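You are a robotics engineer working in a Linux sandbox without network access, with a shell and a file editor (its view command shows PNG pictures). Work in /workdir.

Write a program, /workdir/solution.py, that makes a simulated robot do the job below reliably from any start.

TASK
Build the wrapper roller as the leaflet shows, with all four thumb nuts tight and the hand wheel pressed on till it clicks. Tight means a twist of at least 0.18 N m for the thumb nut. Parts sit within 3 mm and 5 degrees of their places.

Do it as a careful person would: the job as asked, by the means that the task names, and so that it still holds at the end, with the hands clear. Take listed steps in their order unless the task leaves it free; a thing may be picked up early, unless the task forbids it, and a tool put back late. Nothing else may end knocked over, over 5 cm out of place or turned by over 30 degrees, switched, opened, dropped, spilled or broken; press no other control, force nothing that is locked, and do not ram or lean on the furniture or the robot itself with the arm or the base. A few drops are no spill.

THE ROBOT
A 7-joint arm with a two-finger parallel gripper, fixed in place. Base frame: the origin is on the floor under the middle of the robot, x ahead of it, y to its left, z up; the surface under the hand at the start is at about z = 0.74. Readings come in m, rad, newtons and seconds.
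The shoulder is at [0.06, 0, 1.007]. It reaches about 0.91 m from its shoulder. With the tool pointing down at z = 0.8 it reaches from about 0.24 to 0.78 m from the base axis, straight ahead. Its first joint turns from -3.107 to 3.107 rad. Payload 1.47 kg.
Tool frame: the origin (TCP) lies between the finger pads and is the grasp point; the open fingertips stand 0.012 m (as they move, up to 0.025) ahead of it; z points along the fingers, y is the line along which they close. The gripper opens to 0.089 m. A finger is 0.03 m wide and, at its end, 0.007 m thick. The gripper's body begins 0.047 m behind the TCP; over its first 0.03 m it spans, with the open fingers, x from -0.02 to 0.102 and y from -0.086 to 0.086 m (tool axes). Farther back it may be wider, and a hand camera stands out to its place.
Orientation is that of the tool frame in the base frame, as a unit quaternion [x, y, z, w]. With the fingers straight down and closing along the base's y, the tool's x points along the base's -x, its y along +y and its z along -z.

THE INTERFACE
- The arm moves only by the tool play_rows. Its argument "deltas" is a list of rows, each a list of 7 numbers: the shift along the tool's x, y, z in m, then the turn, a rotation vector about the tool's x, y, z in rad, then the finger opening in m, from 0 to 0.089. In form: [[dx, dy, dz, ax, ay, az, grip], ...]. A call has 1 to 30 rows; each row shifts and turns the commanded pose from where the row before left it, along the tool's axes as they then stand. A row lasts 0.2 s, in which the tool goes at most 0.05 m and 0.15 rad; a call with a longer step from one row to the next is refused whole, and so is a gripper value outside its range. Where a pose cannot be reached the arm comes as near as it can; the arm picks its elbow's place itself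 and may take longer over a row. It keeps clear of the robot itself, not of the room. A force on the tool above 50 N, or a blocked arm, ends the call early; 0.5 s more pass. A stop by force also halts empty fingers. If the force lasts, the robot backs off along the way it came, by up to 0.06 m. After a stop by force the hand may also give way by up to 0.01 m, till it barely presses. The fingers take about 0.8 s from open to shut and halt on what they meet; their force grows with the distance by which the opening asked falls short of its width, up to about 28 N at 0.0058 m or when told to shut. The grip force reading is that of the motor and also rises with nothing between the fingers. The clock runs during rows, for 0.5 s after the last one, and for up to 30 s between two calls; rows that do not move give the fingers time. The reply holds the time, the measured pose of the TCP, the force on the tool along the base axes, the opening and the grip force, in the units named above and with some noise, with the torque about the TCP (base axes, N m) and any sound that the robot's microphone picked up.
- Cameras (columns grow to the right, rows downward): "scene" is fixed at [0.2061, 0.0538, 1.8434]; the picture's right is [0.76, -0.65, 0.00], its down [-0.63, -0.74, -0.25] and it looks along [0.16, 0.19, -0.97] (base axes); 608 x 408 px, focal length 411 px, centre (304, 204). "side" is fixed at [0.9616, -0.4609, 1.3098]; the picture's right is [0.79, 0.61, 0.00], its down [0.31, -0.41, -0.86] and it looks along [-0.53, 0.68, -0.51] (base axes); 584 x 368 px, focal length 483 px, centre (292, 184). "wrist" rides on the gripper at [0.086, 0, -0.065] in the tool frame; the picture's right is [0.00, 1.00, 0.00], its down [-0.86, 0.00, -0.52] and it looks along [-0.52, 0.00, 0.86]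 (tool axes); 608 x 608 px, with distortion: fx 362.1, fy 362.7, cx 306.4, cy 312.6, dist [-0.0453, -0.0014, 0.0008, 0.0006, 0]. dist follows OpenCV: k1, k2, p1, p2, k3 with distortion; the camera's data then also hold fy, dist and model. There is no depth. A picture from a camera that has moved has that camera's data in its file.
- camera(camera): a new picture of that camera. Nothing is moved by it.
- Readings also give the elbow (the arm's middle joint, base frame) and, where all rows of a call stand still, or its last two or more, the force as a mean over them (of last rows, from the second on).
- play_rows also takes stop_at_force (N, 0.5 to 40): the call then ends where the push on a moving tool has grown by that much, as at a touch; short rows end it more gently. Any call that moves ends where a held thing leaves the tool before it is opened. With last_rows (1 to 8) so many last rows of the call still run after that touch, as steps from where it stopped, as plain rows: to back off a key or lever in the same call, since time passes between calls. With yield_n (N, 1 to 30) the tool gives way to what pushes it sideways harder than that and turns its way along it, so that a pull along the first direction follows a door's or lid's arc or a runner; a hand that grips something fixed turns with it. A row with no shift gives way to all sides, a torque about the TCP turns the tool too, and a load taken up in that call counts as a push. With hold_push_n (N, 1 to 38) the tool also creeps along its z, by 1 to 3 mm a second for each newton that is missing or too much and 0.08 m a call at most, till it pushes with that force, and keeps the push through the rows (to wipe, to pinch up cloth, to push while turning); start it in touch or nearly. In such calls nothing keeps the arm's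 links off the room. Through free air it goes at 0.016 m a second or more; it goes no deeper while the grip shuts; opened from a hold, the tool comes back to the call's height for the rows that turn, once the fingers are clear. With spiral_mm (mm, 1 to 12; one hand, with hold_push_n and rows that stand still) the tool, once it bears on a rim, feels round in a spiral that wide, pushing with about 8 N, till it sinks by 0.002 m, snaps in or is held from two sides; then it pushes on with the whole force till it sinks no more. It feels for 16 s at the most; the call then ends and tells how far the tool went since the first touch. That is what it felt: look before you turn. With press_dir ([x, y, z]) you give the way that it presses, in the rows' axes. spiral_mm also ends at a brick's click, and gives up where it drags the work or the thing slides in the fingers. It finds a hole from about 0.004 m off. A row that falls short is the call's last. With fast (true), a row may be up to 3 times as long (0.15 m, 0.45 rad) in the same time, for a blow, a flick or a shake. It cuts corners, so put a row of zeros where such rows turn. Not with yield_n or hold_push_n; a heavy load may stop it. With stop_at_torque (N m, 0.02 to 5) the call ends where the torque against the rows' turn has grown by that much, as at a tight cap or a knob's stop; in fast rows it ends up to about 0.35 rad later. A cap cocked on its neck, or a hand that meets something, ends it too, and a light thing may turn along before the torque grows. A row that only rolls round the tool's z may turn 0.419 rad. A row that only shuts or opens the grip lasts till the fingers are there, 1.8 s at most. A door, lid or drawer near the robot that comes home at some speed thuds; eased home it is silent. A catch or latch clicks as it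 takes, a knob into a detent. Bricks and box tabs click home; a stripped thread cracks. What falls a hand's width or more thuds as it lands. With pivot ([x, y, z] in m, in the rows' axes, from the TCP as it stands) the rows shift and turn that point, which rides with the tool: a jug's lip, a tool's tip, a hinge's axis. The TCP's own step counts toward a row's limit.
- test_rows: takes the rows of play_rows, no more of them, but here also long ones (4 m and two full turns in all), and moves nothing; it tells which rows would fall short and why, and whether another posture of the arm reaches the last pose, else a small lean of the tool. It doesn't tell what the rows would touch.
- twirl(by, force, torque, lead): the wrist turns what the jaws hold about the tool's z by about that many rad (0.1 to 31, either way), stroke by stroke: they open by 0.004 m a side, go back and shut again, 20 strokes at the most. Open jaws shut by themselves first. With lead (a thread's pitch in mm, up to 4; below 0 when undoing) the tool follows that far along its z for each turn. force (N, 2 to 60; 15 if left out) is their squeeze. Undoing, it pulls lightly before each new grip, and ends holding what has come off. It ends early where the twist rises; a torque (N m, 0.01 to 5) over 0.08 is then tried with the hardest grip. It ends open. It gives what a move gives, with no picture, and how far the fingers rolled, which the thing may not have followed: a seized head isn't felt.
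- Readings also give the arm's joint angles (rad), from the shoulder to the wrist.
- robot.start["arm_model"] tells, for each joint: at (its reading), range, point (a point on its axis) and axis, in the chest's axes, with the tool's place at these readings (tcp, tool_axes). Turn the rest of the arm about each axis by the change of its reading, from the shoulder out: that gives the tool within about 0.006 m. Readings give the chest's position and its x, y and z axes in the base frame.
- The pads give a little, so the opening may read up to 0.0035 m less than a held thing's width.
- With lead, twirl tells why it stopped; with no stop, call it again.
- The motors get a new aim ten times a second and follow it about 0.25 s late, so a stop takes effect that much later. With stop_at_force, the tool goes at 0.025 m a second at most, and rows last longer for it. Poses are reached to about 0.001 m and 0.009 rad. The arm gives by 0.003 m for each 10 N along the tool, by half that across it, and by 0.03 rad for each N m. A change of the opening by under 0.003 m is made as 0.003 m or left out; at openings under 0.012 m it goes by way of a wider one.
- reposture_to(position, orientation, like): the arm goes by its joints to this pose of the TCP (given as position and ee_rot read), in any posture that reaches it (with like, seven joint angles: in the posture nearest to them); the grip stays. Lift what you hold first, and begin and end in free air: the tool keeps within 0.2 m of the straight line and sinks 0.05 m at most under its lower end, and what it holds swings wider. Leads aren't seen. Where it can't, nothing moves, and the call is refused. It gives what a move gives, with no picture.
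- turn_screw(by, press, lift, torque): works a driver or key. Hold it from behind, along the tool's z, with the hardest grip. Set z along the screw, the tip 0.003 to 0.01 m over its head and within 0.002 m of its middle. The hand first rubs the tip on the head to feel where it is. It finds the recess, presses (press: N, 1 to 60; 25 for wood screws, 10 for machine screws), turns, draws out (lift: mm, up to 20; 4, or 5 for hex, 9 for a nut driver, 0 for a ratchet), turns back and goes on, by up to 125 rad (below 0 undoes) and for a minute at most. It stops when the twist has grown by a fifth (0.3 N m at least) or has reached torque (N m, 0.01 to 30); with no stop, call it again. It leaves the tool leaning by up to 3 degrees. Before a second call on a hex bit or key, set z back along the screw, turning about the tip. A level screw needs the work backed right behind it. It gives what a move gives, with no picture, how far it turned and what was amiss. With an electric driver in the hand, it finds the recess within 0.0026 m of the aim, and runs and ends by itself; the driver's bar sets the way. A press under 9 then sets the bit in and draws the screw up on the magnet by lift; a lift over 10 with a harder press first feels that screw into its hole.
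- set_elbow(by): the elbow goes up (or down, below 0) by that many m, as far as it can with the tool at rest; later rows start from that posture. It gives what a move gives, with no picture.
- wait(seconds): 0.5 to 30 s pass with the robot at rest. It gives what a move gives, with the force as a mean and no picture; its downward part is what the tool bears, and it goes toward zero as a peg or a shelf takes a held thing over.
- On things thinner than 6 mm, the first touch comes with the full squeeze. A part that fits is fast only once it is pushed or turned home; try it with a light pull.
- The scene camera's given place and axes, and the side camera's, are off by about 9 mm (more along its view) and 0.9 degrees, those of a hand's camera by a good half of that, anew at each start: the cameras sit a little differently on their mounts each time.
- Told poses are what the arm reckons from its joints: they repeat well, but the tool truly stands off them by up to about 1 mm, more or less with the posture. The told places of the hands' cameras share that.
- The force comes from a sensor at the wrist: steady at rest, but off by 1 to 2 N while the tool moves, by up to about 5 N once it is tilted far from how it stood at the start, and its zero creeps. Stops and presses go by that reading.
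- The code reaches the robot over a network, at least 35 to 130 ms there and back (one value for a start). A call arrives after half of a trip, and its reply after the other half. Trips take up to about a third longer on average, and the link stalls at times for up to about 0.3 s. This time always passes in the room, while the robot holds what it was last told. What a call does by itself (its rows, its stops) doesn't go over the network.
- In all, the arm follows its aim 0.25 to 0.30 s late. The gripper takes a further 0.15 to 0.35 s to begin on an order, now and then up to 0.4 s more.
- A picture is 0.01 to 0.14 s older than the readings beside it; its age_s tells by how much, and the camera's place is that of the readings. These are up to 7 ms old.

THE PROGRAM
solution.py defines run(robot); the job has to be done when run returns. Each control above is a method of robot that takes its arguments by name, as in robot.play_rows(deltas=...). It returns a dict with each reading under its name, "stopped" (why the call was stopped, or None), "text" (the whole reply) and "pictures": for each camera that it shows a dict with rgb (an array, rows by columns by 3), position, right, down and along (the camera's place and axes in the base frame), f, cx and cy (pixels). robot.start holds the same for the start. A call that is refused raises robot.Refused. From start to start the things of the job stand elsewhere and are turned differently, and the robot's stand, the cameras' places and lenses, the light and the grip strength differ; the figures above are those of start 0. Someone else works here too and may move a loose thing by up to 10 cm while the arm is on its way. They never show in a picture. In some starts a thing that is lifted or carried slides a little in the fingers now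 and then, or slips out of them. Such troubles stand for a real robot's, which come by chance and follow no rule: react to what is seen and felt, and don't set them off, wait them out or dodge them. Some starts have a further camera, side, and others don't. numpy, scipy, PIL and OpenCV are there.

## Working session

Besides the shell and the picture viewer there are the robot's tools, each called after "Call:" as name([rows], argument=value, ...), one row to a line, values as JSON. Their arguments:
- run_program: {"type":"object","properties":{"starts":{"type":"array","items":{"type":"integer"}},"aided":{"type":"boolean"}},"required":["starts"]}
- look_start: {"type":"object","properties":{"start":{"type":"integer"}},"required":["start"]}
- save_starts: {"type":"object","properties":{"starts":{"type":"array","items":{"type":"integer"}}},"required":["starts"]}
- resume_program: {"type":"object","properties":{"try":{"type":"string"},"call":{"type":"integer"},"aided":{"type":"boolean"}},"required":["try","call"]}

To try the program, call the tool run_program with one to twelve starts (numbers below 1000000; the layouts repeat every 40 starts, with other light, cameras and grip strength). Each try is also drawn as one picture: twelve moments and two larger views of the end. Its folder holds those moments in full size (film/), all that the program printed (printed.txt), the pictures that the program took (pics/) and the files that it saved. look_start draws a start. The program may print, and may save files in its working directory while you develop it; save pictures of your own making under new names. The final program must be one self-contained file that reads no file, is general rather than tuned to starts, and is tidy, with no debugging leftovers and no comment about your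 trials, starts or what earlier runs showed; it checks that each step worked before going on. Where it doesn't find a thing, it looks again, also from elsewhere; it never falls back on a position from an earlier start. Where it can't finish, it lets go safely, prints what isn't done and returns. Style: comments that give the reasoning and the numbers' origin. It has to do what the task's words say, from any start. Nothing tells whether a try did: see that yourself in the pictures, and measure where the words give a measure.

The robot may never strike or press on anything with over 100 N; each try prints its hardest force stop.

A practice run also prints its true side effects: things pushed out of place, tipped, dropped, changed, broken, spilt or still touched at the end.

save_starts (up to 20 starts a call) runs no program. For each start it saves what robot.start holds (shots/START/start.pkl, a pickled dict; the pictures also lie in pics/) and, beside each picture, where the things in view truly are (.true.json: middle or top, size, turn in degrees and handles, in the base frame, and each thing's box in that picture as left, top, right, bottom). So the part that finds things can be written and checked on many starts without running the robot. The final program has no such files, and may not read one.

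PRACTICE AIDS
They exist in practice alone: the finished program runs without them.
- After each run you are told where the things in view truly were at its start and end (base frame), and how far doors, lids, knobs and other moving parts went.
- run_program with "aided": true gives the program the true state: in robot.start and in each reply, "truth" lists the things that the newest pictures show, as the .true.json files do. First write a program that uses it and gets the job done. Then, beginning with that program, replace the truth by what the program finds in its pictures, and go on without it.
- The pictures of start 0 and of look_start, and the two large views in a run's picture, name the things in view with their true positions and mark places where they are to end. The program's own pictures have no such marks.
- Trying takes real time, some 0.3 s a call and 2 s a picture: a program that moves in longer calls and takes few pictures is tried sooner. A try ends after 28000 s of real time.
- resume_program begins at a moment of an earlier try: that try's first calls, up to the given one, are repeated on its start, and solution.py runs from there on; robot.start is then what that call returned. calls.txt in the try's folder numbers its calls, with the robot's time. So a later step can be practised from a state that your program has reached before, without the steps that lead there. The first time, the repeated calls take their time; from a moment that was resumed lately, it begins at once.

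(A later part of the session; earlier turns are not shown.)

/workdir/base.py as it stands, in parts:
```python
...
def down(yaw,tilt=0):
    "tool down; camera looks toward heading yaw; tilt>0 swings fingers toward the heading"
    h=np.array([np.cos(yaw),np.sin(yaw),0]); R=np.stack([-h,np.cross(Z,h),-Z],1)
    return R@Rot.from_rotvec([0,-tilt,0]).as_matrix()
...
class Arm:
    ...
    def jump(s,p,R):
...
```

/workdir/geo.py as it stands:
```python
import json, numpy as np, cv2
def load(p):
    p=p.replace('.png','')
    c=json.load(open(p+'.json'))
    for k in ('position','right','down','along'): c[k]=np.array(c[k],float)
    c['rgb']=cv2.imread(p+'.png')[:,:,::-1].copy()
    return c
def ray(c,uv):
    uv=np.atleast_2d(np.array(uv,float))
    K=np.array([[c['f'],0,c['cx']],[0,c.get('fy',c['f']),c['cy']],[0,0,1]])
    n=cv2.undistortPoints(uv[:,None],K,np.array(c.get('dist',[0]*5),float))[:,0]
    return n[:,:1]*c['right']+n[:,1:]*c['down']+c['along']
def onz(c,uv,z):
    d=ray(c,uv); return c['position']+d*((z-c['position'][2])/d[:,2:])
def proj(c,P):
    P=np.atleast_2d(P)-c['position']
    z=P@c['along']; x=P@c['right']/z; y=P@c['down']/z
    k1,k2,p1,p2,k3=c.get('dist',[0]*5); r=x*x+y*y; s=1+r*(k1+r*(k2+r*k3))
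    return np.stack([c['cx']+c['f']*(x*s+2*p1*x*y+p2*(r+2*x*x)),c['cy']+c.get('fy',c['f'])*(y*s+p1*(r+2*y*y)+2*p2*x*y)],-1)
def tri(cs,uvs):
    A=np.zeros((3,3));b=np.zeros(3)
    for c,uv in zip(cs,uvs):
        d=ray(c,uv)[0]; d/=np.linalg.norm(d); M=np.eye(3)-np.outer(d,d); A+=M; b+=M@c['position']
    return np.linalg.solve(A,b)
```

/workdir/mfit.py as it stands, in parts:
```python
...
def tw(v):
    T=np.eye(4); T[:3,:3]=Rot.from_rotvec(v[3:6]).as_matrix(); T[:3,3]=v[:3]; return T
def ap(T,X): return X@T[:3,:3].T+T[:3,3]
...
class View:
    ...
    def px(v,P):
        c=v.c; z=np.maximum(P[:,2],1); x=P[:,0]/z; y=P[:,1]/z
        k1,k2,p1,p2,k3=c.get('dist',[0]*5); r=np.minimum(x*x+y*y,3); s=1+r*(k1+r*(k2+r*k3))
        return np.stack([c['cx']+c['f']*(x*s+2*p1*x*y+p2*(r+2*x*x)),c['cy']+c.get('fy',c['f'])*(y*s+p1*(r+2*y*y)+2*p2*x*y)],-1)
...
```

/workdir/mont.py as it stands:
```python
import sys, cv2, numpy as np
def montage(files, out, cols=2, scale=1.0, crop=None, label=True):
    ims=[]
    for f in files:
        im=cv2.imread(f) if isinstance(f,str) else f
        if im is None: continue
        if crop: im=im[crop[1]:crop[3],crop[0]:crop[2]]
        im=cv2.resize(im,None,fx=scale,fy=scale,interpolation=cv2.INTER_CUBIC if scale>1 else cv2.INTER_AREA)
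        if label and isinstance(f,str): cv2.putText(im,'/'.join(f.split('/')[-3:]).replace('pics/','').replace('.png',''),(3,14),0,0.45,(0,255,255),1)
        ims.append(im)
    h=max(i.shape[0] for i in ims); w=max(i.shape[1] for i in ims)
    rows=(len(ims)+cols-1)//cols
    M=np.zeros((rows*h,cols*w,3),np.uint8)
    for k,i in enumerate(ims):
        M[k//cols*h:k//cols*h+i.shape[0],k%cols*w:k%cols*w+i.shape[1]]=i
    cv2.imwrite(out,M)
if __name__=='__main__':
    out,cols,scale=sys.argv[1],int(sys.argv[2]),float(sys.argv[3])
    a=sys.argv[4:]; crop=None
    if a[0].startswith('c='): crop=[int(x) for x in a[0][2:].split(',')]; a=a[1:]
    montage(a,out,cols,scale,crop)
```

```bash
cd /workdir; cat $(ls -d runs/*|tail -1)/printed.txt
```

```text
jump 5.3 [0.5202, 0.3603, 0.9496] [-0.3  4.5  3.1] F [0.0, -0.2, -0.2] [0.03, -0.02, -0.01] 0.0888 0.2 None
go 6.3 [0.5198, 0.36, 0.9012] [-0.4 -6.3  0.5] F [0.1, -0.3, 0.5] [0.04, 0.0, 0.0] 0.0888 0.0 None
go 7.2 [0.5199, 0.3591, 0.8991] [-0.3  4.5 -5.8] F [0.1, -0.1, 0.0] [0.01, 0.01, 0.01] 0.0888 0.0 None
go 8.0 [0.5199, 0.3608, 0.9003] [ 0.3 -4.5  2.3] F [0.1, -0.1, 0.0] [0.02, 0.02, -0.01] 0.0888 0.1 None
go 8.8 [0.5198, 0.3599, 0.9003] [-0.3  4.5  2.3] F [0.1, -0.2, 0.1] [0.02, 0.01, -0.01] 0.0888 0.1 None
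zero 9.7 [0.52, 0.3601, 0.9001] [-0.3  4.5  2.3] F [-0.2, 0.0, -0.1] [0.0, -0.03, 0.0] 0.0888 0.0 None
zero 10.5 [0.52, 0.3601, 0.9001] [-0.3  4.5  2.3] F [0.0, -0.2, -0.1] [0.03, 0.0, 0.0] 0.0888 0.0 None
dx 0.0003 11.3 [0.52, 0.3601, 0.9001] [-0.3  4.5  2.3] F [0.1, -0.1, -0.2] [0.01, 0.0, -0.01] 0.0888 0.1 None
dx 0.0003 12.2 [0.5207, 0.3593, 0.9] [-0.3  4.5  2.3] F [-0.1, -0.1, 0.0] [0.02, -0.01, 0.0] 0.0888 0.1 None
dx 0.0003 13.0 [0.5206, 0.3594, 0.8999] [-0.3  4.5  2.3] F [0.0, -0.2, -0.1] [0.03, 0.0, 0.0] 0.0888 0.1 None
dx 0.001 13.8 [0.5215, 0.3586, 0.9003] [-0.3  4.5  2.3] F [0.0, 0.0, 0.0] [-0.01, 0.0, -0.01] 0.0888 0.1 None
dx -0.001 14.7 [0.5206, 0.3595, 0.9] [-0.3  4.5  2.3] F [0.0, -0.1, -0.1] [0.01, -0.01, 0.0] 0.0888 0.0 None
wait 16.3 [0.5207, 0.3594, 0.9001] [-0.3  4.5  2.3] F [0.0, -0.1, 0.0] [0.01, 0.0, 0.0] 0.0888 0.0 None
grip 17.1 [0.5207, 0.3594, 0.9001] [-0.3  4.5  2.3] F [-0.1, -0.1, -0.1] [0.02, -0.02, 0.0] 0.0888 0.1 None
grip 18.4 [0.5207, 0.3594, 0.9001] [-0.3  4.5  2.3] F [-0.1, -0.1, -0.1] [0.0, -0.03, 0.0] 0.0699 0.0 None
grip 19.9 [0.5207, 0.3594, 0.9001] [-0.3  4.5  2.3] F [-0.1, -0.2, 0.0] [0.02, -0.02, 0.0] 0.0501 0.0 None
grip 21.5 [0.5207, 0.3594, 0.9001] [-0.3  4.5  2.3] F [-0.1, -0.2, -0.1] [0.02, -0.02, 0.0] 0.03 0.1 None
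grip 22.8 [0.5207, 0.3594, 0.9001] [-0.3  4.5  2.3] F [-0.2, -0.1, 0.1] [0.0, -0.02, 0.0] 0.02 0.1 None
grip 24.2 [0.5207, 0.3594, 0.9001] [-0.3  4.5  2.3] F [-0.2, -0.2, 0.0] [0.02, -0.04, 0.0] 0.0 23.1 None
low 26.3 [0.5202, 0.3605, 0.7804] [ 2.2 -5.2  0.5] F [0.0, -0.2, 0.0] [0.03, -0.01, 0.0] 0.0 22.5 None
STOP stopped in row 19: the force on the tool changed by as much as was asked; the commanded pose now lies on the row's line, as far along as the tool got
touch 30.8 [0.5201, 0.3608, 0.7639] [ 0.3 -4.5  0.5] F [-0.1, -0.2, 0.3] [0.01, -0.01, 0.0] 0.0 22.1 stopped in row 19: the force on the tool changed by as much as was asked; the commanded pose now lies on the row's line, as far along as the tool got
time: 30.8
position: [0.5201, 0.3608, 0.7639]
ee_rot: [0.924, -0.383, -0.002, -0.001]
wrist_force: [-0.1, -0.2, 0.3]
ft_torque: [0.01, -0.01, 0.0]
opening: 0.0
grasp_force: 22.1
joint angles: [0.672, 0.649, -0.009, 1.744, 0.016, 0.749, 1.442]
elbow: [0.2319, 0.1359, 1.2089]
joints allow a turn about the tool's z of: [2.094, -5.061]
chest position: [0.0002, 0.0, 1.007]
chest axes: [[1.0, 0.0, 0.0], [0.0, 1.0, 0.0], [0.0, 0.0, 1.0]]
stopped in row 19: the force on the tool changed by as much as was asked; the commanded pose now lies on the row's line, as far along as the tool got
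wait 32.4 [0.5201, 0.3609, 0.7639] [ 0.3 -4.5  0.5] F [0.0, -0.2, 0.0] [0.02, -0.01, 0.0] 0.0 22.7 None
press 33.2 [0.5202, 0.361, 0.7638] [ 1.1 -2.6  3.1] F [-1.4, -1.2, 3.6] [-0.03, -0.02, -0.02] 0.0 22.2 None
beside 40.0 [0.642, 0.1156, 0.8108] [ 8.2 -1.2  5. ] F [-0.1, -0.1, 0.1] [0.0, -0.02, 0.0] 0.0 23.0 None
STOP stopped in row 15: the force on the tool changed by as much as was asked; the commanded pose now lies on the row's line, as far along as the tool got
touch frame 43.7 [0.6139, 0.1431, 0.8118] [-1.5 -3.7  5. ] F [0.6, -0.6, 0.1] [0.07, 0.02, 0.0] 0.0 23.0 stopped in row 15: the force on the tool changed by as much as was asked; the commanded pose now lies on the row's line, as far along as the tool got
push 44.6 [0.6145, 0.1431, 0.8112] [-1.8  0.8  0.5] F [4.4, -2.1, -0.5] [0.17, 0.26, -0.04] 0.0 22.4 None
   wait 45.7 [0.6144, 0.1432, 0.8112] [-4.5 -0.3  0.5] F [4.0, -2.1, -0.3] [0.15, 0.23, -0.02] 0.0 22.6 None
push 46.5 [0.6143, 0.1436, 0.8114] [ 4.8 -4.1  3.1] F [6.3, -3.4, -1.1] [0.2, 0.39, -0.05] 0.0 22.8 None
   wait 47.6 [0.6142, 0.1436, 0.8114] [ 4.8 -4.1  3.1] F [6.7, -3.3, -1.6] [0.2, 0.39, -0.05] 0.0 22.9 None
push 48.5 [0.6139, 0.1432, 0.8121] [ 4.8 -4.1  3.1] F [6.9, -4.5, -0.5] [0.27, 0.44, -0.04] 0.0 23.0 None
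   wait 49.8 [0.6139, 0.1433, 0.8121] [ 7.7 -7.5  0.5] F [7.3, -4.3, -0.8] [0.25, 0.46, -0.05] 0.0 22.3 None
push 50.6 [0.6136, 0.1425, 0.812] [-4.5 -0.3  3.1] F [10.1, -7.1, -1.5] [0.44, 0.59, -0.05] 0.0 22.6 None
   wait 51.7 [0.6135, 0.1426, 0.812] [-5.2 -2.2  3.1] F [9.8, -7.4, -1.2] [0.46, 0.58, -0.05] 0.0 22.9 None
push 52.5 [0.6134, 0.1426, 0.812] [-7.8 -3.2  5. ] F [12.1, -7.6, -1.9] [0.49, 0.69, -0.07] 0.0 22.6 None
   wait 53.7 [0.6133, 0.1426, 0.8119] [-7.8 -3.2  5. ] F [11.9, -7.8, -1.7] [0.52, 0.67, -0.07] 0.0 22.4 None
push 54.5 [0.6129, 0.1436, 0.8132] [0.8 1.8 0.5] F [13.5, -8.4, -0.8] [0.53, 0.83, -0.09] 0.0 22.8 None
   wait 55.8 [0.6128, 0.1436, 0.8132] [0.8 1.8 0.5] F [13.9, -8.2, -1.0] [0.51, 0.86, -0.09] 0.0 23.2 None
```

```bash
cd /workdir; cat base.py > solution.py; cat >> solution.py <<'E'
def run(robot):
    a=Arm(robot); rng=np.random.default_rng(0)
    R=down(np.radians(135)); p=np.array([.52,.36,.95]); a.jump(p,R)
    def say(t):
        r=a.last; print('%-22s'%t,r['time'],np.round((a.p-p)*1e3,1),np.round(Rot.from_matrix(a.R@R.T).as_rotvec()*1e3,0),r['joint angles'])
    def mv(d,n=1,still=0):
        nonlocal p
        d=np.array(d)*1e-3; p=p+d
        a.last=robot.play_rows(deltas=[[*(R.T@d/n).tolist(),0,0,0,.089]]*n+[[0,0,0,0,0,0,.089]]*still); say(str(np.round(d*1e3,1))+' %d %d'%(n,still))
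    say('jump')
    for i in range(3): mv([0,0,-20],2)
    for i in range(3): mv([0,0,-10],10)
    mv([0,0,0],1,10)
    for ax in range(2):
        for sg in (1,-1):
            for i in range(8): mv(np.eye(3)[ax]*.25*sg)
    for i in range(8): mv([0,0,-.25])
    for i in range(12): mv(rng.normal(size=3)*5,2)
    for i in range(12): mv(rng.normal(size=3)*5,8,3)
    for i in range(6): mv([0,0,6]); mv([0,0,-6],3)
E
```

```text
(no output)
```

Call:
run_program(starts=[0])

```text
start 0: the program ran to its end; ended at 112 s after 84 calls; force stops 0; side effects: none; picture: runs/006_start0/film.png
truly, at the start (base frame, m): red roller frame middle [0.515, 0.214, 0.809], turned -45.0 degrees; brass bearing middle [0.09, 0.395, 0.749], turned 128.0 degrees; brass bearing middle [0.333, 0.293, 0.749], turned -104.0 degrees; white bearing middle [0.393, 0.192, 0.755], turned -147.0 degrees; white bearing middle [0.153, 0.535, 0.755], turned 20.0 degrees; black bearing middle [0.267, 0.259, 0.754], turned -114.0 degrees; black bearing middle [0.33, 0.209, 0.754], turned -1.0 degrees; drive roller middle [0.349, 0.414, 0.761], turned -59.0 degrees; upper roller middle [0.394, 0.454, 0.761], turned -59.0 degrees; steel yoke middle [0.201, 0.438, 0.75], turned -113.0 degrees; steel yoke middle [0.482, 0.104, 0.75], turned 50.0 degrees; feed table middle [0.761, 0.016, 0.777], turned -168.0 degrees; teal gear guard middle [0.409, 0.072, 0.79], turned -151.0 degrees; thumb nut middle [0.586, 0.034, 0.749], turned 35.0 degrees; thumb nut middle [0.374, 0.139, 0.749], turned -157.0 degrees; thumb nut middle [0.7, 0.169, 0.749], turned 179.0 degrees
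truly, at the end (base frame, m): red roller frame middle [0.515, 0.214, 0.809], turned -45.0 degrees; brass bearing middle [0.09, 0.395, 0.749], turned 128.0 degrees; brass bearing middle [0.333, 0.293, 0.749], turned -104.0 degrees; white bearing middle [0.393, 0.192, 0.755], turned -147.0 degrees; white bearing middle [0.153, 0.535, 0.755], turned 20.0 degrees; black bearing middle [0.267, 0.259, 0.754], turned -114.0 degrees; black bearing middle [0.33, 0.209, 0.754], turned -1.0 degrees; drive roller middle [0.349, 0.414, 0.761], turned -59.0 degrees; upper roller middle [0.394, 0.454, 0.761], turned -59.0 degrees; steel yoke middle [0.201, 0.438, 0.75], turned -113.0 degrees; steel yoke middle [0.482, 0.104, 0.75], turned 50.0 degrees; feed table middle [0.761, 0.016, 0.777], turned -168.0 degrees; teal gear guard middle [0.409, 0.072, 0.79], turned -151.0 degrees; thumb nut middle [0.586, 0.034, 0.749], turned 35.0 degrees; thumb nut middle [0.374, 0.139, 0.749], turned -157.0 degrees; thumb nut middle [0.7, 0.169, 0.749], turned 179.0 degrees
 0.8 -0.1  0.1] [-4. -0. -3.] [0.651, 0.456, 0.0, 1.738, -0.005, 0.951, 1.443]
[6.7 3.9 1.3] 8 3      74.0 [ 0.5 -0.2  0.2] [-4. -0. -3.] [0.649, 0.476, 0.0, 1.7, -0.005, 0.967, 1.442]
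[-1.6  7.3  9.8] 8 3   76.9 [-0.6  0.1  0.4] [-4. -0. -3.] [0.66, 0.473, 0.003, 1.677, -0.007, 0.995, 1.456]
[9.  6.6 1.8] 8 3      79.7 [-0.5  0.4  0.2] [-4. -0. -3.] [0.66, 0.508, 0.003, 1.616, -0.007, 1.021, 1.456]
[-6.  -0.   3.3] 8 3   82.5 [ 0.2  0.8 -0.2] [-4. -0. -3.] [0.665, 0.492, 0.005, 1.634, -0.009, 1.019, 1.461]
[-6.4  2.   2.1] 8 3   85.4 [0.5 0.2 0.5] [-4. -0. -3.] [0.672, 0.476, 0.007, 1.649, -0.009, 1.019, 1.47]
[ 3.5 -5.9 -3.3] 8 3   88.2 [ 0.7 -0.   0. ] [-4. -0. -3.] [0.661, 0.478, 0.003, 1.66, -0.007, 1.009, 1.457]
[-2.2 -5.8  8.7] 8 3   91.2 [-0.1  0.3  0.3] [-4. -0. -3.] [0.658, 0.449, 0.003, 1.677, -0.007, 1.019, 1.454]
[-2.5  1.6 -1.3] 8 3   94.0 [-0.1  1.1  0.2] [-4. -0. -3.] [0.663, 0.447, 0.005, 1.682, -0.007, 1.016, 1.459]
[7.9 6.6 3.2] 8 3      96.8 [ 0.3  0.4 -0.2] [-4. -0. -3.] [0.661, 0.478, 0.003, 1.627, -0.007, 1.04, 1.459]
[-11.    0.3   3.4] 8 3 99.7 [-0.5  1.2 -0.4] [-4. -0. -3.] [0.672, 0.445, 0.007, 1.667, -0.009, 1.033, 1.473]
[0. 0. 6.] 1 0         100.5 [-0.9  0.6 -0.5] [-4. -0. -3.] [0.672, 0.438, 0.009, 1.662, -0.009, 1.047, 1.473]
[ 0.  0. -6.] 3 0      101.8 [-0.5  1.  -0.2] [-4. -0. -3.] [0.672, 0.445, 0.009, 1.667, -0.009, 1.033, 1.473]
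[0. 0. 6.] 1 0         102.6 [-0.8  0.6 -0.7] [-4. -0. -3.] [0.672, 0.438, 0.009, 1.662, -0.009, 1.047, 1.473]
[ 0.  0. -6.] 3 0      103.8 [-0.7  0.6 -0.1] [-4. -0. -3.] [0.672, 0.445, 0.009, 1.669, -0.009, 1.033, 1.473]
[0. 0. 6.] 1 0         104.7 [-1.2  0.3 -0.3] [-4. -0. -3.] [0.672, 0.436, 0.009, 1.662, -0.009, 1.045, 1.473]
[ 0.  0. -6.] 3 0      105.9 [-0.6  1.   0.2] [-4. -0. -3.] [0.672, 0.445, 0.009, 1.667, -0.009, 1.033, 1.473]
[0. 0. 6.] 1 0         106.7 [-1.   0.4 -0.2] [-4. -0. -3.] [0.672, 0.436, 0.009, 1.662, -0.009, 1.047, 1.473]
[ 0.  0. -6.] 3 0      108.0 [-0.4  0.9  0.1] [-4. -0. -3.] [0.672, 0.445, 0.009, 1.667, -0.009, 1.033, 1.473]
[0. 0. 6.] 1 0         108.8 [-0.9  0.6 -0.4] [-4. -0. -3.] [0.672, 0.438, 0.009, 1.662, -0.009, 1.047, 1.473]
[ 0.  0. -6.] 3 0      110.0 [-0.7  0.6  0. ] [-4. -0. -3.] [0.672, 0.445, 0.009, 1.667, -0.009, 1.033, 1.473]
[0. 0. 6.] 1 0         110.9 [-0.8  0.6 -0.2] [-6.  0. -3.] [0.672, 0.436, 0.009, 1.662, -0.009, 1.047, 1.473]
[ 0.  0. -6.] 3 0      112.1 [-0.3  0.8 -0.5] [-4. -0. -3.] [0.672, 0.447, 0.009, 1.667, -0.009, 1.033, 1.473]
```

```bash
cd /workdir; head -75 $(ls -d runs/*|tail -1)/printed.txt
```

```text
jump                   5.3 [-0.2  0.2  0.4] [-4. -0. -3.] [0.663, 0.401, 0.003, 1.56, -0.007, 1.183, 1.457]
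[  0.   0. -20.] 2 0   6.3 [ 0.1  0.5 -0.2] [-6.  0. -3.] [0.663, 0.417, 0.003, 1.597, -0.007, 1.131, 1.457]
[  0.   0. -20.] 2 0   7.3 [-0.5  0.  -0.5] [-6.  0. -3.] [0.663, 0.433, 0.003, 1.632, -0.007, 1.08, 1.457]
[  0.   0. -20.] 2 0   8.4 [-0.1  0.2  0. ] [-4. -0. -3.] [0.663, 0.454, 0.003, 1.66, -0.007, 1.031, 1.459]
[  0.   0. -10.] 10 0  11.0 [-0.1  0.1 -0.2] [-6.  0. -3.] [0.663, 0.466, 0.003, 1.672, -0.007, 1.009, 1.459]
[  0.   0. -10.] 10 0  13.7 [ 0.   0.2 -0.1] [-6.  0. -3.] [0.663, 0.478, 0.003, 1.682, -0.007, 0.986, 1.459]
[  0.   0. -10.] 10 0  16.3 [0.  0.4 0. ] [-4. -0. -3.] [0.663, 0.492, 0.003, 1.691, -0.007, 0.962, 1.459]
[0. 0. 0.] 1 10        19.1 [0.  0.3 0.1] [-4. -0. -3.] [0.663, 0.49, 0.003, 1.691, -0.007, 0.962, 1.459]
[0.2 0.  0. ] 1 0      20.0 [-0.2  0.3  0.1] [-4. -0. -3.] [0.663, 0.49, 0.003, 1.691, -0.007, 0.962, 1.459]
[0.2 0.  0. ] 1 0      20.8 [-0.5  0.3  0.1] [-4. -0. -3.] [0.663, 0.49, 0.003, 1.691, -0.007, 0.962, 1.459]
[0.2 0.  0. ] 1 0      21.7 [ 0.3 -0.3  0.3] [-4. -0. -3.] [0.661, 0.492, 0.003, 1.691, -0.007, 0.962, 1.457]
[0.2 0.  0. ] 1 0      22.5 [-0.2 -0.2  0.3] [-4. -0. -3.] [0.661, 0.492, 0.003, 1.691, -0.007, 0.962, 1.457]
[0.2 0.  0. ] 1 0      23.4 [-0.3 -0.2  0.3] [-4. -0. -3.] [0.661, 0.492, 0.003, 1.691, -0.007, 0.962, 1.457]
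[0.2 0.  0. ] 1 0      24.2 [0.  0.6 0. ] [-4. -0. -3.] [0.661, 0.496, 0.003, 1.686, -0.007, 0.963, 1.457]
[0.2 0.  0. ] 1 0      25.1 [0.5 0.  0.2] [-4. -0. -3.] [0.66, 0.496, 0.003, 1.684, -0.007, 0.965, 1.456]
[0.2 0.  0. ] 1 0      25.9 [0.  0.1 0.1] [-4. -0. -3.] [0.66, 0.496, 0.003, 1.684, -0.007, 0.965, 1.456]
[-0.2 -0.  -0. ] 1 0   26.8 [0.4 0.1 0.2] [-4. -0. -3.] [0.66, 0.496, 0.003, 1.684, -0.007, 0.965, 1.456]
[-0.2 -0.  -0. ] 1 0   27.6 [0.6 0.1 0.2] [-4. -0. -3.] [0.66, 0.496, 0.003, 1.684, -0.007, 0.965, 1.456]
[-0.2 -0.  -0. ] 1 0   28.4 [0.1 0.7 0.1] [-4. -0. -3.] [0.661, 0.496, 0.003, 1.686, -0.007, 0.963, 1.457]
[-0.2 -0.  -0. ] 1 0   29.3 [0.4 0.5 0.2] [-4. -0. -3.] [0.661, 0.496, 0.003, 1.686, -0.007, 0.963, 1.457]
[-0.2 -0.  -0. ] 1 0   30.1 [0.1 0.  0.1] [-4. -0. -3.] [0.661, 0.492, 0.003, 1.691, -0.007, 0.962, 1.457]
[-0.2 -0.  -0. ] 1 0   30.9 [0.3 0.  0.1] [-4. -0. -3.] [0.661, 0.492, 0.003, 1.691, -0.007, 0.962, 1.457]
[-0.2 -0.  -0. ] 1 0   31.8 [-0.2  0.3  0.1] [-4. -0. -3.] [0.663, 0.492, 0.003, 1.691, -0.007, 0.962, 1.459]
[-0.2 -0.  -0. ] 1 0   32.7 [0.1 0.2 0.2] [-4. -0. -3.] [0.663, 0.49, 0.003, 1.691, -0.007, 0.962, 1.459]
[0.  0.2 0. ] 1 0      33.5 [ 0.1 -0.   0.1] [-4. -0. -3.] [0.663, 0.49, 0.003, 1.691, -0.007, 0.962, 1.459]
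[0.  0.2 0. ] 1 0      34.3 [ 0.1 -0.3  0.1] [-4. -0. -3.] [0.663, 0.49, 0.003, 1.691, -0.007, 0.962, 1.459]
[0.  0.2 0. ] 1 0      35.2 [ 0.1 -0.5  0.1] [-4. -0. -3.] [0.663, 0.49, 0.003, 1.691, -0.007, 0.962, 1.459]
[0.  0.2 0. ] 1 0      36.0 [ 0.1 -0.8  0.1] [-4. -0. -3.] [0.663, 0.49, 0.003, 1.691, -0.007, 0.962, 1.459]
[0.  0.2 0. ] 1 0      36.9 [0.  0.8 0. ] [-4. -0. -3.] [0.665, 0.494, 0.003, 1.688, -0.009, 0.963, 1.461]
[0.  0.2 0. ] 1 0      37.7 [0.1 0.4 0.1] [-4. -0. -3.] [0.665, 0.494, 0.003, 1.688, -0.009, 0.963, 1.461]
[0.  0.2 0. ] 1 0      38.5 [0.1 0.2 0.1] [-4. -0. -3.] [0.665, 0.494, 0.003, 1.688, -0.009, 0.963, 1.461]
[0.  0.2 0. ] 1 0      39.4 [0.1 0.  0.1] [-4. -0. -3.] [0.665, 0.494, 0.003, 1.688, -0.009, 0.963, 1.461]
[-0.  -0.2 -0. ] 1 0   40.2 [0.1 0.3 0.1] [-4. -0. -3.] [0.665, 0.494, 0.003, 1.688, -0.009, 0.963, 1.461]
[-0.  -0.2 -0. ] 1 0   41.1 [0.1 0.4 0.1] [-4. -0. -3.] [0.665, 0.494, 0.003, 1.688, -0.009, 0.963, 1.461]
[-0.  -0.2 -0. ] 1 0   41.9 [0.1 0.8 0.1] [-4. -0. -3.] [0.665, 0.494, 0.003, 1.688, -0.009, 0.963, 1.461]
[-0.  -0.2 -0. ] 1 0   42.8 [0.1 1.  0.1] [-4. -0. -3.] [0.665, 0.494, 0.003, 1.688, -0.009, 0.963, 1.461]
[-0.  -0.2 -0. ] 1 0   43.6 [ 0.  -0.4  0.1] [-4. -0. -3.] [0.663, 0.49, 0.003, 1.691, -0.007, 0.962, 1.459]
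[-0.  -0.2 -0. ] 1 0   44.5 [-0.1 -0.1  0. ] [-4. -0. -3.] [0.663, 0.49, 0.003, 1.691, -0.007, 0.962, 1.459]
[-0.  -0.2 -0. ] 1 0   45.3 [-0.1  0.2  0. ] [-4. -0. -3.] [0.663, 0.49, 0.003, 1.691, -0.007, 0.962, 1.459]
[-0.  -0.2 -0. ] 1 0   46.2 [-0.1  0.4  0. ] [-4. -0. -3.] [0.663, 0.49, 0.003, 1.691, -0.007, 0.962, 1.459]
[ 0.   0.  -0.2] 1 0   47.0 [-0.1  0.4  0.3] [-4. -0. -3.] [0.663, 0.49, 0.003, 1.691, -0.007, 0.962, 1.459]
[ 0.   0.  -0.2] 1 0   47.9 [-0.1  0.4  0.5] [-4. -0. -3.] [0.663, 0.49, 0.003, 1.691, -0.007, 0.962, 1.459]
[ 0.   0.  -0.2] 1 0   48.8 [ 0.2  0.5 -0.2] [-4. -0. -3.] [0.663, 0.492, 0.003, 1.693, -0.007, 0.96, 1.459]
[ 0.   0.  -0.2] 1 0   49.6 [0.2 0.5 0.1] [-4. -0. -3.] [0.663, 0.492, 0.003, 1.693, -0.007, 0.96, 1.459]
[ 0.   0.  -0.2] 1 0   50.4 [0.2 0.5 0.3] [-4. -0. -3.] [0.663, 0.492, 0.003, 1.693, -0.007, 0.96, 1.459]
[ 0.   0.  -0.2] 1 0   51.2 [0.2 0.5 0.6] [-4. -0. -3.] [0.663, 0.492, 0.003, 1.693, -0.007, 0.96, 1.459]
[ 0.   0.  -0.2] 1 0   52.1 [0.2 0.5 0.8] [-4. -0. -3.] [0.663, 0.492, 0.003, 1.693, -0.007, 0.96, 1.459]
[ 0.   0.  -0.2] 1 0   52.9 [ 0.1  0.2 -0.1] [-4. -0. -3.] [0.663, 0.494, 0.003, 1.695, -0.007, 0.958, 1.459]
[ 0.6 -0.7  3.2] 2 0   53.9 [0.3 0.3 0.2] [-4. -0. -3.] [0.661, 0.489, 0.003, 1.691, -0.007, 0.963, 1.457]
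[ 0.5 -2.7  1.8] 2 0   55.0 [-0.1 -0.1  0.7] [-4. -0. -3.] [0.658, 0.482, 0.002, 1.695, -0.007, 0.967, 1.454]
[ 6.5  4.7 -3.5] 2 0   56.0 [0.1 0.3 0.3] [-6.  0. -3.] [0.658, 0.515, 0.002, 1.656, -0.007, 0.976, 1.452]
[-6.3 -3.1  0.2] 2 0   57.2 [0.2 0.3 0.2] [-7. -1. -3.] [0.66, 0.49, 0.003, 1.693, -0.007, 0.96, 1.456]
[-11.6  -1.1  -6.2] 2 0 58.2 [ 0.3 -0.1  0.1] [-7. -1. -3.] [0.668, 0.468, 0.005, 1.749, -0.009, 0.929, 1.466]
[-3.7 -2.7 -1.6] 2 0   59.3 [-0.4 -0.1  0.6] [-4. -0. -3.] [0.668, 0.454, 0.005, 1.773, -0.009, 0.916, 1.468]
[ 2.1  5.2 -0.6] 2 0   60.3 [ 0.1 -0.3  0.6] [-6.  0. -3.] [0.672, 0.471, 0.007, 1.749, -0.009, 0.925, 1.471]
[ 6.8 -3.3  1.8] 2 0   61.4 [0.1 0.1 0.2] [-4. -0. -3.] [0.663, 0.48, 0.003, 1.73, -0.007, 0.934, 1.459]
[ 4.5  0.5 -3.7] 2 0   62.4 [ 0.1 -0.2  0.4] [-6.  0. -3.] [0.66, 0.497, 0.003, 1.714, -0.007, 0.934, 1.456]
[-4.6 -2.3  1.1] 2 0   63.4 [-0.4 -0.   0.1] [-4. -0. -3.] [0.661, 0.48, 0.003, 1.74, -0.007, 0.927, 1.457]
[-5.  -1.  -0.8] 2 0   64.5 [0.1 0.7 1.2] [-7. -1. -3.] [0.665, 0.466, 0.003, 1.761, -0.009, 0.918, 1.463]
[2.7 1.1 1.8] 2 0      65.5 [-0.1 -0.7 -0.1] [-6.  0. -3.] [0.661, 0.473, 0.003, 1.749, -0.009, 0.925, 1.459]
[-3.3 -0.6  3.9] 8 3   68.4 [0.7 0.5 0.6] [-4. -0. -3.] [0.665, 0.459, 0.005, 1.754, -0.009, 0.932, 1.463]
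[ 7.5 -6.3  7.6] 8 3   71.2 [ 0.8 -0.1  0.1] [-4. -0. -3.] [0.651, 0.456, 0.0, 1.738, -0.005, 0.951, 1.443]
[6.7 3.9 1.3] 8 3      74.0 [ 0.5 -0.2  0.2] [-4. -0. -3.] [0.649, 0.476, 0.0, 1.7, -0.005, 0.967, 1.442]
[-1.6  7.3  9.8] 8 3   76.9 [-0.6  0.1  0.4] [-4. -0. -3.] [0.66, 0.473, 0.003, 1.677, -0.007, 0.995, 1.456]
[9.  6.6 1.8] 8 3      79.7 [-0.5  0.4  0.2] [-4. -0. -3.] [0.66, 0.508, 0.003, 1.616, -0.007, 1.021, 1.456]
[-6.  -0.   3.3] 8 3   82.5 [ 0.2  0.8 -0.2] [-4. -0. -3.] [0.665, 0.492, 0.005, 1.634, -0.009, 1.019, 1.461]
[-6.4  2.   2.1] 8 3   85.4 [0.5 0.2 0.5] [-4. -0. -3.] [0.672, 0.476, 0.007, 1.649, -0.009, 1.019, 1.47]
[ 3.5 -5.9 -3.3] 8 3   88.2 [ 0.7 -0.   0. ] [-4. -0. -3.] [0.661, 0.478, 0.003, 1.66, -0.007, 1.009, 1.457]
[-2.2 -5.8  8.7] 8 3   91.2 [-0.1  0.3  0.3] [-4. -0. -3.] [0.658, 0.449, 0.003, 1.677, -0.007, 1.019, 1.454]
[-2.5  1.6 -1.3] 8 3   94.0 [-0.1  1.1  0.2] [-4. -0. -3.] [0.663, 0.447, 0.005, 1.682, -0.007, 1.016, 1.459]
[7.9 6.6 3.2] 8 3      96.8 [ 0.3  0.4 -0.2] [-4. -0. -3.] [0.661, 0.478, 0.003, 1.627, -0.007, 1.04, 1.459]
[-11.    0.3   3.4] 8 3 99.7 [-0.5  1.2 -0.4] [-4. -0. -3.] [0.672, 0.445, 0.007, 1.667, -0.009, 1.033, 1.473]
[0. 0. 6.] 1 0         100.5 [-0.9  0.6 -0.5] [-4. -0. -3.] [0.672, 0.438, 0.009, 1.662, -0.009, 1.047, 1.473]
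[ 0.  0. -6.] 3 0      101.8 [-0.5  1.  -0.2] [-4. -0. -3.] [0.672, 0.445, 0.009, 1.667, -0.009, 1.033, 1.473]
[0. 0. 6.] 1 0         102.6 [-0.8  0.6 -0.7] [-4. -0. -3.] [0.672, 0.438, 0.009, 1.662, -0.009, 1.047, 1.473]
```

```bash
cd /workdir; ls runs/005_start0/pics | grep png; python3 - <<'E'
from mfit import *
from mont import montage
import pickle,glob
c0,c5=pickle.load(open('cal.pkl','rb'))
E=tw(np.array([c0['c%d'%i] for i in range(6)])*[1,1,1,1e-3,1e-3,1e-3])
fs=sorted(glob.glob('runs/005_start0/pics/*wrist.png'))[1:]
T=np.eye(4); T[:3,:3]=Rot.from_quat([0.924,-0.383,0.001,0.002]).as_matrix(); T[:3,3]=520.7,359.4,900.1
ims=[]
for f in (fs[0],fs[2],fs[4]):
    v=View(f); M=np.linalg.inv(v.T@E)@T
    y,z=np.meshgrid(np.arange(-100,100,.25),np.arange(-70,40,.25))
    uv=v.px(ap(M,np.c_[np.full(y.size,15),y.ravel(),z.ravel()])).astype(np.float32).reshape(*y.shape,2)
    im=cv2.remap(v.c['rgb'][:,:,::-1].copy(),uv[...,0],uv[...,1],cv2.INTER_CUBIC); im=(255*(im/255.)**.5).astype(np.uint8)
    for k in range(0,800,40): im[::4,k]=(0,255,0)
    for k in range(0,440,40): im[k,::4]=(0,255,0)
    im[280,::2]=(0,0,255); im[::2,400]=(0,0,255)
    ims.append(im)
ims.append(cv2.resize(cv2.imread('shots/1/pics/000_side.png')[10:180,90:280],None,fx=2.6,fy=2.6,interpolation=cv2.INTER_CUBIC))
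ims[-1]=np.hstack([ims[-1][:440,:400],cv2.resize(cv2.imread('shots/5/pics/000_side.png')[0:110,150:250],None,fx=4,fy=4,interpolation=cv2.INTER_CUBIC)])
montage(ims,'v/a.png',2)
import geo
for s in range(20):
    out=[]
    a=geo.load(f'shots/{s}/pics/000_scene'); im=a['rgb'].astype(float)
    m=((im[...,0]>1.8*im[...,1])&(im[...,0]>1.8*im[...,2])&(im[...,0]>110)).astype(np.uint8)
    n,l,st,ce=cv2.connectedComponentsWithStats(m)
    fr=json.load(open(f'shots/{s}/pics/000_side.true.json'))['things'][0]
    for i in range(1,n):
        p=geo.onz(a,ce[i],.79)[0]
        d=np.linalg.norm(p[:2]-fr['centre'][:2])
        if 8<st[i,4]<90 and .15<d<.55 and p[1]<fr['centre'][1]: out.append((p[:2].round(3).tolist(),round(float(np.hypot(p[0]-.06,p[1])),3)))
    print(s,fr['yaw'],out)
E
```

```text
000_scene.png
000_side.png
000_wrist.png
018_wrist.png
020_wrist.png
022_wrist.png
025_wrist.png
027_wrist.png
029_wrist.png
0 -45.0 [([0.649, -0.091], 0.596)]
1 -91.0 [([0.342, -0.58], 0.645), ([0.806, -0.351], 0.824), ([0.796, -0.436], 0.856)]
2 -42.0 [([0.649, 0.008], 0.589)]
3 -45.0 []
4 -42.0 [([0.588, 0.076], 0.534)]
5 -91.0 [([0.492, -0.561], 0.707)]
6 -20.0 [([0.553, 0.137], 0.511)]
7 -45.0 [([0.693, 0.048], 0.635)]
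8 -37.0 [([0.646, 0.028], 0.587)]
9 136.0 [([0.625, 0.175], 0.592)]
10 134.0 [([0.735, -0.026], 0.676)]
11 -45.0 [([0.655, 0.111], 0.605)]
12 106.0 [([0.695, 0.085], 0.641)]
13 -46.0 [([0.656, -0.021], 0.597)]
14 -45.0 [([0.644, -0.045], 0.585)]
15 -45.0 [([0.683, -0.037], 0.625)]
16 -94.0 [([0.389, -0.493], 0.592)]
17 -43.0 [([0.736, 0.054], 0.678)]
18 110.0 [([0.694, 0.187], 0.661)]
19 -55.0 [([0.65, 0.059], 0.593)]
```

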